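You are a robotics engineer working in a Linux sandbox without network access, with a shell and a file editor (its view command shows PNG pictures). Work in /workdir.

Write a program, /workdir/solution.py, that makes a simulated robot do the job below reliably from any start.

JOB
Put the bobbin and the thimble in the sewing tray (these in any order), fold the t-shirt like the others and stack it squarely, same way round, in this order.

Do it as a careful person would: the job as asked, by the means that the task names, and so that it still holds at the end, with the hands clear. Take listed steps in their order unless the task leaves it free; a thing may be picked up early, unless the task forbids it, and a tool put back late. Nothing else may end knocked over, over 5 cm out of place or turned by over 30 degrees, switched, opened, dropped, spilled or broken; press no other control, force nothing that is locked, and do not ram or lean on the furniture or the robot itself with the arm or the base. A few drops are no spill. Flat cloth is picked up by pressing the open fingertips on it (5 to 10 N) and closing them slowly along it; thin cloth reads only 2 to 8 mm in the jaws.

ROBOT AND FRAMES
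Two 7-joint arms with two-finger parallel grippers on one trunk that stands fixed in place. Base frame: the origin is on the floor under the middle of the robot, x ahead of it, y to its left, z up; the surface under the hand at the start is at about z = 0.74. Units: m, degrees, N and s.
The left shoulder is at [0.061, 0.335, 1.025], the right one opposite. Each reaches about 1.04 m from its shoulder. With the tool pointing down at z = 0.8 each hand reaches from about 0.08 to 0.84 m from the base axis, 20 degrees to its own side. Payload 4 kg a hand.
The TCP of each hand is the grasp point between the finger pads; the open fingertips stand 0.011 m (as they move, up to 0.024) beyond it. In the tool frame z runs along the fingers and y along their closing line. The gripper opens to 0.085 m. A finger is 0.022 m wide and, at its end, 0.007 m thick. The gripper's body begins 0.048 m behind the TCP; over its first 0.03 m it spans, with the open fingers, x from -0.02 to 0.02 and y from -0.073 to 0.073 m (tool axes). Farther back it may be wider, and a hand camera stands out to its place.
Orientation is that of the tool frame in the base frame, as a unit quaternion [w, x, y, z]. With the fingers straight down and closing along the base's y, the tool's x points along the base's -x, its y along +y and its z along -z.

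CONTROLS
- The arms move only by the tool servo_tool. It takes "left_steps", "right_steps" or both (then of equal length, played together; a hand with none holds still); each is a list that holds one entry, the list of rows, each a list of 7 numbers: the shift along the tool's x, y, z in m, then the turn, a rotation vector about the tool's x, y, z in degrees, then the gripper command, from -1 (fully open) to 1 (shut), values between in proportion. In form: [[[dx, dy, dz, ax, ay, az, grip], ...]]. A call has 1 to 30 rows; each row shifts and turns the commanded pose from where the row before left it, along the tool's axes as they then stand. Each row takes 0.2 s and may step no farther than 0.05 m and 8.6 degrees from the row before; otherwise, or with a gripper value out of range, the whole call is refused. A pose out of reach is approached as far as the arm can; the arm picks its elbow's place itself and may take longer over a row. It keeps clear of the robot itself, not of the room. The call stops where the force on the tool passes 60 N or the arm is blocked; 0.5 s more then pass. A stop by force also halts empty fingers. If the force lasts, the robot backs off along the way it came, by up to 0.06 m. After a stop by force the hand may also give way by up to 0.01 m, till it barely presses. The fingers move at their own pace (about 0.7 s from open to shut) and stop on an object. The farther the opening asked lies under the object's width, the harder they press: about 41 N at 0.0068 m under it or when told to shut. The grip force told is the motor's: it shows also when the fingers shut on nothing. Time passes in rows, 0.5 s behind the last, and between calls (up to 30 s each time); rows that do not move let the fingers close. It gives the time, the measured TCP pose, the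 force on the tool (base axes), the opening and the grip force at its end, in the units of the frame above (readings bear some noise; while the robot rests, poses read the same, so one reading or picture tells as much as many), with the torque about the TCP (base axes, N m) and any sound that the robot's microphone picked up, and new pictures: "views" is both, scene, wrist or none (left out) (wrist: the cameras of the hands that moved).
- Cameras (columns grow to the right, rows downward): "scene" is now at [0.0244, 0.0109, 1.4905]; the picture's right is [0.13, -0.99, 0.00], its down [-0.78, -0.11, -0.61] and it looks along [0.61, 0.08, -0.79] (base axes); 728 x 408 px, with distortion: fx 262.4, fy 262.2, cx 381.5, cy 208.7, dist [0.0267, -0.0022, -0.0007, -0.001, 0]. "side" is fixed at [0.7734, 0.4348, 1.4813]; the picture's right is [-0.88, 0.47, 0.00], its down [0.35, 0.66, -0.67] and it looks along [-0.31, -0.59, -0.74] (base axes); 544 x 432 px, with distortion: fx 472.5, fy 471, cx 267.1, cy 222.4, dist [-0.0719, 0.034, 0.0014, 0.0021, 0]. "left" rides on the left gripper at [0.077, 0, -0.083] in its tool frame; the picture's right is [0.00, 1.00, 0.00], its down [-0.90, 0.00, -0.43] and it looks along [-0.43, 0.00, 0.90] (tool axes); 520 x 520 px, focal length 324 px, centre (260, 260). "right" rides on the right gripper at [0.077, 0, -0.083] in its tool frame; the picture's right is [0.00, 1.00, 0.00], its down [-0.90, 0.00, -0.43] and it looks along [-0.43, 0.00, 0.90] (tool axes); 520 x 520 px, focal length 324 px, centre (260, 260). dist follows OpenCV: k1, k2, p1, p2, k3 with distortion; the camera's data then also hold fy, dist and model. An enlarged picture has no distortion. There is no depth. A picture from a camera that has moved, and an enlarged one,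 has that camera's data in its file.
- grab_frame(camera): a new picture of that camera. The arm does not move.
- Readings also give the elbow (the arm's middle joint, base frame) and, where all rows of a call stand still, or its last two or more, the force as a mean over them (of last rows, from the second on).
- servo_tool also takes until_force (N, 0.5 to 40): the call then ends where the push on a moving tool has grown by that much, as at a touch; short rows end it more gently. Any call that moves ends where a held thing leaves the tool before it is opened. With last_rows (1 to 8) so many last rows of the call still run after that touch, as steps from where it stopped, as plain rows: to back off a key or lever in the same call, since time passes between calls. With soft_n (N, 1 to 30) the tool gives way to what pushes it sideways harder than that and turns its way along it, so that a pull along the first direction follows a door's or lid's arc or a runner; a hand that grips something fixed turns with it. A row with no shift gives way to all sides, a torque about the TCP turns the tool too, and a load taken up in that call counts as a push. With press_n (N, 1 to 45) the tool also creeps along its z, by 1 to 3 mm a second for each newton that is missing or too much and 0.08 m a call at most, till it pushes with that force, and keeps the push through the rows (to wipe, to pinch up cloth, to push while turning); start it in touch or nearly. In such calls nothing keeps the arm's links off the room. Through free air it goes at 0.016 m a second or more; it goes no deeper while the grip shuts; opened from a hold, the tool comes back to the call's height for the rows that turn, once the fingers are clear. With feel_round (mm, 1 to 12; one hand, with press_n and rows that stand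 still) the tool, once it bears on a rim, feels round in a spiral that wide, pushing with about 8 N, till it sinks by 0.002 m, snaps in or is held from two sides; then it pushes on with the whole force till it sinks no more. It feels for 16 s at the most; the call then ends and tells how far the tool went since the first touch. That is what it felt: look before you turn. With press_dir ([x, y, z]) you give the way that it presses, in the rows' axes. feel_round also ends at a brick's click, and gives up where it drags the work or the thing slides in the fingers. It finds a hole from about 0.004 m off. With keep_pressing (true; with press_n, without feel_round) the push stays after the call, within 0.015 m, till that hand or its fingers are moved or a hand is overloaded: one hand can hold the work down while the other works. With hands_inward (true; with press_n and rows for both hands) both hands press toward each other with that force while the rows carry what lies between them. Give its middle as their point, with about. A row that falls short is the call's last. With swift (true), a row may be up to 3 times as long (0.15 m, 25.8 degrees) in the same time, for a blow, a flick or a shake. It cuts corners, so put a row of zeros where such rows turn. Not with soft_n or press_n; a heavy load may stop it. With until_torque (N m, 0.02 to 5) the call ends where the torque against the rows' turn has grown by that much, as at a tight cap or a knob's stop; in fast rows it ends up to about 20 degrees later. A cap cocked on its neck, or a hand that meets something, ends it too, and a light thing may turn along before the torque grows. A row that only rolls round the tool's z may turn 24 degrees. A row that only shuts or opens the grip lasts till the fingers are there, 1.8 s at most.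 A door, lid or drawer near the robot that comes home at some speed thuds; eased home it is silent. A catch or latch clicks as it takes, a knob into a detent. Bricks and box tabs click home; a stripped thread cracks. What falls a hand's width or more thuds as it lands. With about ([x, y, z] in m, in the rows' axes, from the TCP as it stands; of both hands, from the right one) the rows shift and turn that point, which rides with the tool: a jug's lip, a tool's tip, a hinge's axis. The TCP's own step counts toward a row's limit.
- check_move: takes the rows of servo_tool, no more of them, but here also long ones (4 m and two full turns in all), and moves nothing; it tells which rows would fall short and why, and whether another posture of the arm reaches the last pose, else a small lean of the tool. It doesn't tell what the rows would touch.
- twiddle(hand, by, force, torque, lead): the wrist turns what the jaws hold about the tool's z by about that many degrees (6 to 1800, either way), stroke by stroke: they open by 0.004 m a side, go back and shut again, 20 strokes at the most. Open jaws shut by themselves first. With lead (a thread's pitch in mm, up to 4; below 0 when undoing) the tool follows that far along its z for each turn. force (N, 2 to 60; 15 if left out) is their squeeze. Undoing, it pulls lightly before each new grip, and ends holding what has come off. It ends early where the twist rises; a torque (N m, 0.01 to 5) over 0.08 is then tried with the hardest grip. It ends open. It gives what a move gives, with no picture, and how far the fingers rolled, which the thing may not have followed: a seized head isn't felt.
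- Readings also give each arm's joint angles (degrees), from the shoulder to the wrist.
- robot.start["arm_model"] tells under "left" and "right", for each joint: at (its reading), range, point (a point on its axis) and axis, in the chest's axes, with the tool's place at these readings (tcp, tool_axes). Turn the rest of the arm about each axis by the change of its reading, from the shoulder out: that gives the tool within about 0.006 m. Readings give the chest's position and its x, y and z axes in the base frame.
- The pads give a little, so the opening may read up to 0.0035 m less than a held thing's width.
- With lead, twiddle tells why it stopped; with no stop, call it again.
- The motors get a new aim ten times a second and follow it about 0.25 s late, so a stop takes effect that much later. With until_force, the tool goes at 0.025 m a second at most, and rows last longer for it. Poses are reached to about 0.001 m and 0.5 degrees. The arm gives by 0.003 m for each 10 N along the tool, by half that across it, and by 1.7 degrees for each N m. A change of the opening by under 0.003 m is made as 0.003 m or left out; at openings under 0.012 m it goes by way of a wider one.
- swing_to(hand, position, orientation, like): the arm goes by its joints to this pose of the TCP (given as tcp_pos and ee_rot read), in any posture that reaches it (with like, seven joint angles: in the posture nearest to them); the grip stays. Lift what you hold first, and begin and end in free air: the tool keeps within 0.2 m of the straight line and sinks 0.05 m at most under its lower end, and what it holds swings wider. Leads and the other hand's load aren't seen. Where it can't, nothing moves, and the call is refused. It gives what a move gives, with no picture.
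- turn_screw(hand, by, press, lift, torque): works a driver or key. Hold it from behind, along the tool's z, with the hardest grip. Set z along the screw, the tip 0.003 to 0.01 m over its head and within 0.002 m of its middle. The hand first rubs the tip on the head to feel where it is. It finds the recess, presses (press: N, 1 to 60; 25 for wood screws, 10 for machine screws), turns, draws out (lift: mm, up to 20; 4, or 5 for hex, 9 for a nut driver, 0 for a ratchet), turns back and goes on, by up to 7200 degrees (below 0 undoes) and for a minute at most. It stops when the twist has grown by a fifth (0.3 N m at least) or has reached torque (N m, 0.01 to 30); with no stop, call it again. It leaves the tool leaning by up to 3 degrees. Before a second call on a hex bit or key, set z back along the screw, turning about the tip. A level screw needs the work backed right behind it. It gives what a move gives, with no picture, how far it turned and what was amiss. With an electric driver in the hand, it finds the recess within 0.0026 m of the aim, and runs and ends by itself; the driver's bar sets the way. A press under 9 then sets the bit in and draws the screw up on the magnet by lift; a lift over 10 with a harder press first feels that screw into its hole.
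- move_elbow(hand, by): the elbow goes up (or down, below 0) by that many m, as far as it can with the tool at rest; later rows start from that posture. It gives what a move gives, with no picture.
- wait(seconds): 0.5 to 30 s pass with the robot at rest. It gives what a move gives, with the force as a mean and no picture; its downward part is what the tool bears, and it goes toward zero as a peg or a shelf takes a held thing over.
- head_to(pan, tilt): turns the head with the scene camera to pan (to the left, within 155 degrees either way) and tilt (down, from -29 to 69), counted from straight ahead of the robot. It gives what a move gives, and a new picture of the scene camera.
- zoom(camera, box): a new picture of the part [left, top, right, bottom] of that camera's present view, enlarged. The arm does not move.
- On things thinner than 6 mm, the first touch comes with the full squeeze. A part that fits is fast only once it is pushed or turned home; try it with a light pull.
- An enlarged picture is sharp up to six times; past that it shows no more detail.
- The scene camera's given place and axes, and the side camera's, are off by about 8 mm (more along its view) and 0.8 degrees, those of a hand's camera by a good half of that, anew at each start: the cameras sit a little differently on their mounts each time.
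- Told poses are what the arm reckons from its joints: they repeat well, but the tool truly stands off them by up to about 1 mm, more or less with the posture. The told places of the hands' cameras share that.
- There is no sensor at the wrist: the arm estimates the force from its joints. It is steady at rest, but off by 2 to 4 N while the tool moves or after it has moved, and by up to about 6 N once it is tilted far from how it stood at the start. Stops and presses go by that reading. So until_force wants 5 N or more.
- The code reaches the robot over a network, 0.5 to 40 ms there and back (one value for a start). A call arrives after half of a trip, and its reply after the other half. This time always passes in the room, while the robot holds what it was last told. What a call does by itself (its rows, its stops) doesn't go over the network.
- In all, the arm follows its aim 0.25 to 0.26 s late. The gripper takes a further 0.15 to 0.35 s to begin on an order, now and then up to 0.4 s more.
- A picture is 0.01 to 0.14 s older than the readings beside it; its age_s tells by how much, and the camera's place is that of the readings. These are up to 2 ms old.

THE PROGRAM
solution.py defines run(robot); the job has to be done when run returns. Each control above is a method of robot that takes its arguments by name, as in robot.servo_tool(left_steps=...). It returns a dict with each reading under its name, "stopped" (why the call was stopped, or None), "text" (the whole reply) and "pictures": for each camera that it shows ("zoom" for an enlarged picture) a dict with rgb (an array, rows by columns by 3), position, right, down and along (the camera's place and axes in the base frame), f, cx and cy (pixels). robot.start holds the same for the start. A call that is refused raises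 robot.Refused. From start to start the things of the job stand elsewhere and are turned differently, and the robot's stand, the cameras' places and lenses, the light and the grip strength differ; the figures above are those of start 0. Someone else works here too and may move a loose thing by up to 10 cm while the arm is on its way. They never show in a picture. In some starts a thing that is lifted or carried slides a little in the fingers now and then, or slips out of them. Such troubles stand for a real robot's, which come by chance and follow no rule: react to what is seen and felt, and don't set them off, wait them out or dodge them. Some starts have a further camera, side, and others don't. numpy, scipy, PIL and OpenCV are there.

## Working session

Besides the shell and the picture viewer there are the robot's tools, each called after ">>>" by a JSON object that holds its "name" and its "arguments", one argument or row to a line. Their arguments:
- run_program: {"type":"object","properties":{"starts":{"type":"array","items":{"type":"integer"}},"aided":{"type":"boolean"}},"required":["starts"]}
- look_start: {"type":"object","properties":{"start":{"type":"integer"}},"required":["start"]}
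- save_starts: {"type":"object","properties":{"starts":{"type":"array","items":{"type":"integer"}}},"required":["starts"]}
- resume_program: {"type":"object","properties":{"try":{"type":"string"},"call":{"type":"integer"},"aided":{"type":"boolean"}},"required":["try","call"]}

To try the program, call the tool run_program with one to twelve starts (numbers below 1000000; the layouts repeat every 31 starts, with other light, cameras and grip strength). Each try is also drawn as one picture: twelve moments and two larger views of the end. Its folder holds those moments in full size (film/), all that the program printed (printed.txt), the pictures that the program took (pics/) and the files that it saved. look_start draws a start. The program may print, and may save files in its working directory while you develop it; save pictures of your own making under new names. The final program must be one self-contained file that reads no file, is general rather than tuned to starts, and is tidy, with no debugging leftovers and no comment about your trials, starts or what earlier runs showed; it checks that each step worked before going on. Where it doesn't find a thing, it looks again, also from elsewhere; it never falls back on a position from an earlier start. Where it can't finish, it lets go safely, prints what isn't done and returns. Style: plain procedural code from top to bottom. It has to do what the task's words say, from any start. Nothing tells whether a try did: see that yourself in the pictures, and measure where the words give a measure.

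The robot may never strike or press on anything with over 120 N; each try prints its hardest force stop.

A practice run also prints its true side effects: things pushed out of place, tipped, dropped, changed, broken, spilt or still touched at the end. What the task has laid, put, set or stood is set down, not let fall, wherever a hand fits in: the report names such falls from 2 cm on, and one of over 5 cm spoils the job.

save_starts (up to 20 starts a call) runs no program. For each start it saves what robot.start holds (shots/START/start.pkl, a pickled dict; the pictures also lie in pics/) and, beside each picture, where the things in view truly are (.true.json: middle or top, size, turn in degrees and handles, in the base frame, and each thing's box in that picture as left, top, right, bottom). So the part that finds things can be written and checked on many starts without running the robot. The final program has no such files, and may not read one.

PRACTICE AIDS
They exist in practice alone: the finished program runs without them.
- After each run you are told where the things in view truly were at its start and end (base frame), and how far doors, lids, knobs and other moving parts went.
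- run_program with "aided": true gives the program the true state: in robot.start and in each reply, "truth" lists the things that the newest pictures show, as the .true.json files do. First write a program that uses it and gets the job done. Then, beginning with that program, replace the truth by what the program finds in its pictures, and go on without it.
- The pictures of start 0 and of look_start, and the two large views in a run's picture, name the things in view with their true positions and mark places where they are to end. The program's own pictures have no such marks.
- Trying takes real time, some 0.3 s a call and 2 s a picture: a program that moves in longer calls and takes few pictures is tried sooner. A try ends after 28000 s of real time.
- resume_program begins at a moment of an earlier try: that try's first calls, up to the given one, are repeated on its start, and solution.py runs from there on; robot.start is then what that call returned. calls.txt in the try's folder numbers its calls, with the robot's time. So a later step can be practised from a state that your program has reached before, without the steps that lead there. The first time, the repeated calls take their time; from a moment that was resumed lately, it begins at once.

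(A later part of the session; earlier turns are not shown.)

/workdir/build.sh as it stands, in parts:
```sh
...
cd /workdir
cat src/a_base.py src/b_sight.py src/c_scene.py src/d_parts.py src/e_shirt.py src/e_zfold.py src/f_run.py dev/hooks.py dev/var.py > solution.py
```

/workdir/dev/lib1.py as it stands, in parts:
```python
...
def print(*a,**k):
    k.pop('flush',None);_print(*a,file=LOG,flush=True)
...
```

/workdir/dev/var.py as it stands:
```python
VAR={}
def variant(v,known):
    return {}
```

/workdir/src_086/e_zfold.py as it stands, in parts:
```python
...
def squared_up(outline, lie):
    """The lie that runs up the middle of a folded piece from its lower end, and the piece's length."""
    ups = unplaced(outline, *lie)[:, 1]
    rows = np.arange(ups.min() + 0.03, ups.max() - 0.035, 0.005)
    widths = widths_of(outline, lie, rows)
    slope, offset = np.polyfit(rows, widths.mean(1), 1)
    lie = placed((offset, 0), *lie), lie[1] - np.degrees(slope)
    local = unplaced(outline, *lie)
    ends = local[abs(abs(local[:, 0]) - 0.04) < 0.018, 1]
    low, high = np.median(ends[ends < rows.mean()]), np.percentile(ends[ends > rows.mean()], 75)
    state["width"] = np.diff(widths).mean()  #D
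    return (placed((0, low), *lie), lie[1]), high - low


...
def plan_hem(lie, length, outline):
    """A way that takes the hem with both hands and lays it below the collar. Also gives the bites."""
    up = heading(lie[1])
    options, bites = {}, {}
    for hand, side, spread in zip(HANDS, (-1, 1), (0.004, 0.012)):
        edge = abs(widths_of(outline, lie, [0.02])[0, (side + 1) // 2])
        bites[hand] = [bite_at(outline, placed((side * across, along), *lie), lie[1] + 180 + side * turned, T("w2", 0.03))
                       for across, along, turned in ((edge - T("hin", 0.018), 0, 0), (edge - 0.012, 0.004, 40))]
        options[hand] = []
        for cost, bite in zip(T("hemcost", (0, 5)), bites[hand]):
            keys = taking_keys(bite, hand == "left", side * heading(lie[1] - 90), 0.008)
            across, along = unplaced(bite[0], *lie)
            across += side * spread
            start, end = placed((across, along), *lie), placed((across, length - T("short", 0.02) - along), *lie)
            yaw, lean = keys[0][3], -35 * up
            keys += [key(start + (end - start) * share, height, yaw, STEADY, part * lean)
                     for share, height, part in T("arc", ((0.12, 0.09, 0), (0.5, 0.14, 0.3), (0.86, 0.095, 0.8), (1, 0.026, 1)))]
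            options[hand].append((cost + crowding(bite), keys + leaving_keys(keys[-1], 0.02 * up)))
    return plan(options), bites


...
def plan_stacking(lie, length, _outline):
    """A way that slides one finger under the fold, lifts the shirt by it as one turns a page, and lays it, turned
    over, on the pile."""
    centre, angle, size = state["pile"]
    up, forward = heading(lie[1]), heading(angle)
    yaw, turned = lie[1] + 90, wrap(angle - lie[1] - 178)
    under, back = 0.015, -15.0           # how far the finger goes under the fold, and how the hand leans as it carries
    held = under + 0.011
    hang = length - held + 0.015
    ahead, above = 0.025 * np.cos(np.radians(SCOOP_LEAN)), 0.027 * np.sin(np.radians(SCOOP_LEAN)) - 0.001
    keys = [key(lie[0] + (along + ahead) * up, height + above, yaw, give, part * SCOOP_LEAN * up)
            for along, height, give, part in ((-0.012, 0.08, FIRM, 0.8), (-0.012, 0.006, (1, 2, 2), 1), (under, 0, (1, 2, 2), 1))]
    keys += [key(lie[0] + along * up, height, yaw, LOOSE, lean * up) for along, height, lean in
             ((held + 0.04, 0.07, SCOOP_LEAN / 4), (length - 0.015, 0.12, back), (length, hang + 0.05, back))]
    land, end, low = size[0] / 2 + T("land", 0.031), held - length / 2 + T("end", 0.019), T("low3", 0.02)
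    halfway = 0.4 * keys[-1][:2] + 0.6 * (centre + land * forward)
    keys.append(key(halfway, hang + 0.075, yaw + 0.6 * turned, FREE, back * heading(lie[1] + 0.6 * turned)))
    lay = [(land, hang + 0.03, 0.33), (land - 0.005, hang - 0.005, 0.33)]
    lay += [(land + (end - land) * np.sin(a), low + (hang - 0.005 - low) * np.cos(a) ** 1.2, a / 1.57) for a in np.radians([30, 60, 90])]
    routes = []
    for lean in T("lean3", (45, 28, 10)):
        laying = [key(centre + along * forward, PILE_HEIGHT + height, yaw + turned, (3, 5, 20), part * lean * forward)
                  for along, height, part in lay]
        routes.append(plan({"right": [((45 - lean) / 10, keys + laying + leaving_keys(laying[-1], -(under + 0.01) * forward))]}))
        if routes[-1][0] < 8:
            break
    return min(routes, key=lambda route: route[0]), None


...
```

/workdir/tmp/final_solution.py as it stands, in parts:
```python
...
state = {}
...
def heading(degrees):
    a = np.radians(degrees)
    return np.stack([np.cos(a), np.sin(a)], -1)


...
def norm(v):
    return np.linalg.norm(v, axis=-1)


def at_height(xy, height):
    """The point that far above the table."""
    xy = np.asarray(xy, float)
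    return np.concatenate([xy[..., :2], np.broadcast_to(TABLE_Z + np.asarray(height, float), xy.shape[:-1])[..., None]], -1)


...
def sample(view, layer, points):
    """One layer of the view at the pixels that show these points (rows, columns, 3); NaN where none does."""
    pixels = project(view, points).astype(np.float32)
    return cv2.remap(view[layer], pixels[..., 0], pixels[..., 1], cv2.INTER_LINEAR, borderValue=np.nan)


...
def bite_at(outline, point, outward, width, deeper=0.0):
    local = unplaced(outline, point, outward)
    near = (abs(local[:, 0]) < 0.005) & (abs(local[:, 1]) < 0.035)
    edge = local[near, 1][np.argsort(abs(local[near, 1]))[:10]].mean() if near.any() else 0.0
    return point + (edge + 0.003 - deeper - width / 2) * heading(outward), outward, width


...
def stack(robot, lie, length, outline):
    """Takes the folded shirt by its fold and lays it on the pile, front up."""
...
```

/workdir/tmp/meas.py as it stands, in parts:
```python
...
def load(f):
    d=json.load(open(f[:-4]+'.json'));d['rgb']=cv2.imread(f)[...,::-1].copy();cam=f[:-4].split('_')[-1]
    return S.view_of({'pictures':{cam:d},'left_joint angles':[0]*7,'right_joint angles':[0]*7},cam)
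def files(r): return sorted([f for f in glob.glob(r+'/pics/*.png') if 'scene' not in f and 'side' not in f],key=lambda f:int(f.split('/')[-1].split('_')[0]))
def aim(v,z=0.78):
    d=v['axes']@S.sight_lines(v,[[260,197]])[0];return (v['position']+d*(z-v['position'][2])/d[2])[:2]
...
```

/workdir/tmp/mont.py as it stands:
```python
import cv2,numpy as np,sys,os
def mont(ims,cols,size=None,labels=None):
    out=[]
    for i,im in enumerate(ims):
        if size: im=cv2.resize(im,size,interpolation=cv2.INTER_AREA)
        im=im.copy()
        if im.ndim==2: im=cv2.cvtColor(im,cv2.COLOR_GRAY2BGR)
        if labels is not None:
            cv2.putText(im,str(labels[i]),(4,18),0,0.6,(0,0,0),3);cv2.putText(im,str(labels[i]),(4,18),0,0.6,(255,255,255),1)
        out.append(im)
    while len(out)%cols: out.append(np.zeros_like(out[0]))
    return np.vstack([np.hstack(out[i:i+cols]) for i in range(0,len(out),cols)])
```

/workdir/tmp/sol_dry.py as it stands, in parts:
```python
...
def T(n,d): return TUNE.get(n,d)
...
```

```bash
cd /workdir; cat > tmp/sq.py <<'E'
import sys; sys.path.insert(0,'/workdir/tmp')
from meas import *
def both(outline,lie):
    unplaced,placed,widths_of=S.unplaced,S.placed,S.widths_of
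    ups = unplaced(outline, *lie)[:, 1]
    rows = np.arange(ups.min() + 0.03, ups.max() - 0.035, 0.005)
    widths = widths_of(outline, lie, rows)
    slope, offset = np.polyfit(rows, widths.mean(1), 1)
    lie = placed((offset, 0), *lie), lie[1] - np.degrees(slope)
    local = unplaced(outline, *lie)
    ends = local[abs(abs(local[:, 0]) - 0.04) < 0.018, 1]
    low, high = np.median(ends[ends < rows.mean()]), np.percentile(ends[ends > rows.mean()], 75)
    cols=[local[abs(local[:,0]-x)<0.003,1] for x in np.arange(-0.055,0.056,0.005)]
    lo=np.array([c.min() if len(c) else np.nan for c in cols]);hi=np.array([c.max() if len(c) else np.nan for c in cols]);x=abs(np.arange(-0.055,0.056,0.005))
    l2=np.nanmedian(lo[x<0.042]);h2=np.nanpercentile(hi[x>0.022],75)
    return 'hemw %3.0f midw %3.0f len old %3.0f new %3.0f dlow %3.0f dhigh %3.0f'%tuple(1000*np.array([np.diff(widths[0])[0],np.median(np.diff(widths)),high-low,h2-l2,low-l2,high-h2]))
for b in sys.argv[1:]:
  for r in sorted(glob.glob(f'/workdir/runs/{b}_*'),key=lambda r:int(r.split('start')[-1])):
    fs=files(r);S.state.update(mount={},casts={});name=r.split('start')[-1]
    vs=[load(f) for f in fs];c0=aim(vs[-1]);strip=None;bund=None
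    for f,v in list(zip(fs,vs))[8:-2]:
        c=aim(v,0.745)
        if S.norm(c-c0)<0.07: continue
        u=np.arange(-0.25,0.25,0.001);G=c+np.stack(np.meshgrid(u,u),-1)
        m=(np.nan_to_num(S.sample(v,'cloth',S.at_height(G,0.008)))>0.5)&(S.norm(G-c0)>0.125)
        m=cv2.morphologyEx(m.astype(np.uint8),cv2.MORPH_OPEN,np.ones((5,5)))
        cs=cv2.findContours(m,0,1)[0]
        if not cs: continue
        o=max(cs,key=cv2.contourArea)[:,0];P=G[o[:,1],o[:,0]].astype(np.float32)
        (x,y),(w,h),a=cv2.minAreaRect(P);cc=np.array([x,y])
        if S.norm(cc-c)>0.09: continue
        if max(w,h)>0.28 and min(w,h)<0.21:
            a=a if w>h else a+90
            if S.heading(a)[1]<0: a+=180
            strip=(P,(cc,a))
        elif max(w,h)<0.23 and min(w,h)>0.11 and strip and not bund: bund=(P,(cc,strip[1][1]))
    print(b,name,strip and both(*strip),'|',bund and both(*bund))
E
time python3 tmp/sq.py 084 086; python3 tmp/meas.py 084 all 330 4
```

```text
084 945 hemw 120 midw 142 len old 340 new 346 dlow   5 dhigh  -2 | hemw 164 midw 168 len old 174 new 175 dlow   1 dhigh  -0
084 946 hemw 130 midw 158 len old 336 new 338 dlow   1 dhigh  -1 | hemw 174 midw 182 len old 181 new 186 dlow   2 dhigh  -3
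084 947 hemw 119 midw 140 len old 337 new 339 dlow   2 dhigh  -1 | hemw 154 midw 159 len old 180 new 181 dlow   0 dhigh  -1
084 948 hemw 125 midw 144 len old 340 new 344 dlow   3 dhigh  -1 | hemw 154 midw 155 len old 170 new 171 dlow   0 dhigh  -1
084 949 hemw 104 midw 145 len old 308 new 342 dlow  32 dhigh  -1 | hemw 173 midw 173 len old 172 new 175 dlow   1 dhigh  -1
084 950 None | None
084 951 hemw 131 midw 149 len old 331 new 332 dlow  -0 dhigh  -1 | hemw 169 midw 169 len old 164 new 167 dlow   3 dhigh  -1
084 952 hemw 127 midw 151 len old 339 new 337 dlow  -3 dhigh  -1 | hemw 169 midw 171 len old 180 new 182 dlow   1 dhigh  -1
084 953 hemw 127 midw 139 len old 342 new 343 dlow   0 dhigh  -1 | hemw 159 midw 165 len old 170 new 171 dlow   0 dhigh  -1
084 954 hemw 109 midw 143 len old 320 new 342 dlow  21 dhigh  -1 | hemw 165 midw 167 len old 180 new 181 dlow   1 dhigh  -1
084 955 hemw 101 midw 148 len old 331 new 348 dlow  15 dhigh  -1 | hemw 164 midw 164 len old 176 new 177 dlow   1 dhigh  -1
084 956 hemw 103 midw 150 len old 311 new 347 dlow  35 dhigh  -1 | hemw 158 midw 163 len old 173 new 175 dlow   0 dhigh  -2
086 957 hemw 141 midw 161 len old 350 new 351 dlow   1 dhigh  -1 | hemw 174 midw 178 len old 178 new 178 dlow   0 dhigh   0
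086 958 hemw 126 midw 154 len old 334 new 336 dlow   1 dhigh  -1 | hemw 172 midw 173 len old 169 new 170 dlow   0 dhigh  -1
086 959 hemw 125 midw 135 len old 333 new 337 dlow   1 dhigh  -2 | hemw 159 midw 162 len old 172 new 174 dlow   0 dhigh  -1
086 960 hemw 129 midw 146 len old 343 new 344 dlow   0 dhigh  -1 | hemw 144 midw 175 len old 181 new 183 dlow   1 dhigh  -0
086 961 hemw 110 midw 156 len old 330 new 342 dlow  11 dhigh  -1 | hemw 160 midw 165 len old 184 new 184 dlow  -1 dhigh  -1
086 962 hemw  99 midw 124 len old 261 new 306 dlow  44 dhigh  -2 | hemw 137 midw 146 len old 130 new 133 dlow   3 dhigh  -0
086 963 hemw 120 midw 141 len old 329 new 333 dlow   3 dhigh  -1 | hemw 153 midw 158 len old 174 new 175 dlow   0 dhigh  -1
086 964 hemw 118 midw 133 len old 339 new 345 dlow   4 dhigh  -2 | hemw 149 midw 152 len old 171 new 175 dlow   3 dhigh  -1
086 965 hemw 136 midw 163 len old 344 new 345 dlow  -0 dhigh  -1 | hemw 175 midw 170 len old 179 new 178 dlow  -1 dhigh  -0
086 966 hemw 126 midw 140 len old 341 new 342 dlow  -1 dhigh  -1 | hemw 152 midw 156 len old 177 new 177 dlow  -1 dhigh  -1
086 967 hemw 116 midw 149 len old 339 new 349 dlow   9 dhigh  -1 | hemw 164 midw 167 len old 187 new 192 dlow   2 dhigh  -3
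086 968 hemw 105 midw 135 len old 288 new 318 dlow  29 dhigh  -1 | hemw 154 midw 164 len old 136 new 137 dlow   2 dhigh  -0
945 pile [163. 156.] beyond left,right,fold,collar mm [ 4. 11.  2. 19.] turn 0 size [172. 163.]
946 pile [164. 158.] beyond left,right,fold,collar mm [ 7.  6.  6. 14.] turn -5 size [169. 168.]
947 pile [163. 157.] beyond left,right,fold,collar mm [-3.  7. 17.  4.] turn -1 size [170. 154.]
948 pile [166. 158.] beyond left,right,fold,collar mm [ 4.  0.  1. 18.] turn 1 size [168. 154.]
949 pile [164. 159.] beyond left,right,fold,collar mm [ 2.  3. -3. 34.] turn 3 size [185. 158.]
950 no pile
951 pile [165. 159.] beyond left,right,fold,collar mm [ 2. 10. -1. 27.] turn 2 size [171. 164.]
952 pile [165. 159.] beyond left,right,fold,collar mm [ 6.  3. 10.  8.] turn 2 size [169. 162.]
953 pile [163. 158.] beyond left,right,fold,collar mm [ 4.  4.  7. 19.] turn 1 size [169. 160.]
954 pile [165. 158.] beyond left,right,fold,collar mm [ 6. 10. 21.  3.] turn -3 size [176. 161.]
955 pile [164. 159.] beyond left,right,fold,collar mm [ 3.  5. 30.  4.] turn 1 size [183. 158.]
956 pile [164. 158.] beyond left,right,fold,collar mm [ 4.  7. 14.  6.] turn -2 size [168. 160.]
real	1m13.311s
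user	1m12.844s
sys	0m1.109s
```

```bash
cd /workdir; python3 - <<'E'
p='src/e_zfold.py';s=open(p).read()
old=s[s.index("    local = unplaced(outline, *lie)\n    ends = local[abs(abs"):s.index('    state["width"]')]
new='''    ends = widths_of(outline, (lie[0], lie[1] + 90), np.linspace(-0.05, 0.05, 11))
    low, high = np.median(ends[1:-1, 0]) + 0.001, np.percentile(ends[[0, 1, 2, -3, -2, -1], 1], 60) - 0.001
'''
s=s.replace(old,new)
s=s.replace('''        bites[hand] = [bite_at(outline, placed((side * across, along), *lie), lie[1] + 180 + side * turned, T("w2", 0.03))
                       for across, along, turned in ((edge - T("hin", 0.018), 0, 0), (edge - 0.012, 0.004, 40))]''',
'''        bites[hand] = [bite_at(outline, placed((side * (edge - inset), along), *lie), lie[1] + 180 + side * turned, T("w2", 0.03))
                       for inset, along, turned in ((np.clip(edge - 0.037, 0.013, 0.018), 0, 0), (0.012, 0.004, 40))]''')
s=s.replace('T("land", 0.031)','T("land", 0.026)').replace('T("end", 0.019)','T("end", 0.016)')
open(p,'w').write(s)
p='tmp/sq.py';s=open(p).read()
s=s.replace("l2=np.nanmedian(lo[x<0.042]);h2=np.nanpercentile(hi[x>0.022],75)","ends = widths_of(outline, (lie[0], lie[1] + 90), np.linspace(-0.05, 0.05, 11));l2, h2 = np.median(ends[1:-1, 0]) + 0.001, np.percentile(ends[[0, 1, 2, -3, -2, -1], 1], 60) - 0.001")
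open(p,'w').write(s)
E
diff src/e_zfold.py src_086/e_zfold.py; cp tmp/var_empty.py dev/var.py; python3 final.py; python3 tmp/unused.py; python3 tmp/sq.py 086; cat dry2.sh
```

```text
54,55c54,56
<     ends = widths_of(outline, (lie[0], lie[1] + 90), np.linspace(-0.05, 0.05, 11))
<     low, high = np.median(ends[1:-1, 0]) + 0.001, np.percentile(ends[[0, 1, 2, -3, -2, -1], 1], 60) - 0.001
---
>     local = unplaced(outline, *lie)
>     ends = local[abs(abs(local[:, 0]) - 0.04) < 0.018, 1]
>     low, high = np.median(ends[ends < rows.mean()]), np.percentile(ends[ends > rows.mean()], 75)
186,187c187,188
<         bites[hand] = [bite_at(outline, placed((side * (edge - inset), along), *lie), lie[1] + 180 + side * turned, T("w2", 0.03))
<                        for inset, along, turned in ((np.clip(edge - 0.037, 0.013, 0.018), 0, 0), (0.012, 0.004, 40))]
---
>         bites[hand] = [bite_at(outline, placed((side * across, along), *lie), lie[1] + 180 + side * turned, T("w2", 0.03))
>                        for across, along, turned in ((edge - T("hin", 0.018), 0, 0), (edge - 0.012, 0.004, 40))]
235c236
<     land, end, low = size[0] / 2 + T("land", 0.026), held - length / 2 + T("end", 0.016), T("low3", 0.02)
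---
>     land, end, low = size[0] / 2 + T("land", 0.031), held - length / 2 + T("end", 0.019), T("low3", 0.02)
1678 lines
plan_stacking unused {'_outline'}
undefined set()
[]
086 957 hemw 141 midw 161 len old 350 new 349 dlow  -0 dhigh   0 | hemw 174 midw 178 len old 178 new 175 dlow  -0 dhigh   3
086 958 hemw 126 midw 154 len old 334 new 333 dlow  -0 dhigh   1 | hemw 172 midw 173 len old 169 new 165 dlow  -1 dhigh   3
086 959 hemw 125 midw 135 len old 333 new 333 dlow   1 dhigh   1 | hemw 159 midw 162 len old 172 new 173 dlow  -0 dhigh  -1
086 960 hemw 129 midw 146 len old 343 new 341 dlow  -1 dhigh   1 | hemw 144 midw 175 len old 181 new 180 dlow  -0 dhigh   1
086 961 hemw 110 midw 156 len old 330 new 340 dlow  10 dhigh  -1 | hemw 160 midw 165 len old 184 new 175 dlow  -1 dhigh   8
086 962 hemw  99 midw 124 len old 261 new 305 dlow  44 dhigh  -1 | hemw 137 midw 146 len old 130 new 131 dlow   2 dhigh   1
086 963 hemw 120 midw 141 len old 329 new 332 dlow   2 dhigh  -1 | hemw 153 midw 158 len old 174 new 174 dlow  -1 dhigh  -1
086 964 hemw 118 midw 133 len old 339 new 343 dlow   5 dhigh   1 | hemw 149 midw 152 len old 171 new 171 dlow   2 dhigh   2
086 965 hemw 136 midw 163 len old 344 new 343 dlow  -1 dhigh   0 | hemw 175 midw 170 len old 179 new 177 dlow  -2 dhigh   1
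086 966 hemw 126 midw 140 len old 341 new 339 dlow  -2 dhigh   0 | hemw 152 midw 156 len old 177 new 175 dlow  -1 dhigh   0
086 967 hemw 116 midw 149 len old 339 new 347 dlow   8 dhigh   0 | hemw 164 midw 167 len old 187 new 182 dlow   1 dhigh   6
086 968 hemw 105 midw 135 len old 288 new 317 dlow  29 dhigh   0 | hemw 154 midw 164 len old 136 new 135 dlow   1 dhigh   2
cd /workdir; ./build.sh; python3 tmp/dry2.py 24 10 6 8 28 12 23 16 22 4 9 27 30 15 29 > tmp/d1.txt 2>&1 &
python3 tmp/dry2.py 0 1 2 3 5 7 11 13 17 18 19 20 21 25 26 > tmp/d2.txt 2>&1; wait; python3 tmp/dsum.py tmp/d1.txt tmp/d2.txt
```

```bash
cd /workdir; sed -i 's/, 1\], 60) - 0.001/, 1], 60)/' src/e_zfold.py; python3 final.py; python3 tmp/unused.py; sed -n '/^def squared_up/,/^def fold_sides/p' solution.py; cp -r src src_087; cp solution.py tmp/sol_087.py
```

```text
1678 lines
plan_stacking unused {'_outline'}
undefined set()
[]
def squared_up(outline, lie):
    """The lie that runs up the middle of a folded piece from its lower end, and the piece's length."""
    ups = unplaced(outline, *lie)[:, 1]
    rows = np.arange(ups.min() + 0.03, ups.max() - 0.035, 0.005)
    widths = widths_of(outline, lie, rows)
    slope, offset = np.polyfit(rows, widths.mean(1), 1)
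    lie = placed((offset, 0), *lie), lie[1] - np.degrees(slope)
    ends = widths_of(outline, (lie[0], lie[1] + 90), np.linspace(-0.05, 0.05, 11))
    low, high = np.median(ends[1:-1, 0]) + 0.001, np.percentile(ends[[0, 1, 2, -3, -2, -1], 1], 60)
    return (placed((0, low), *lie), lie[1]), high - low


def fold_sides(robot, lie, outline):
```

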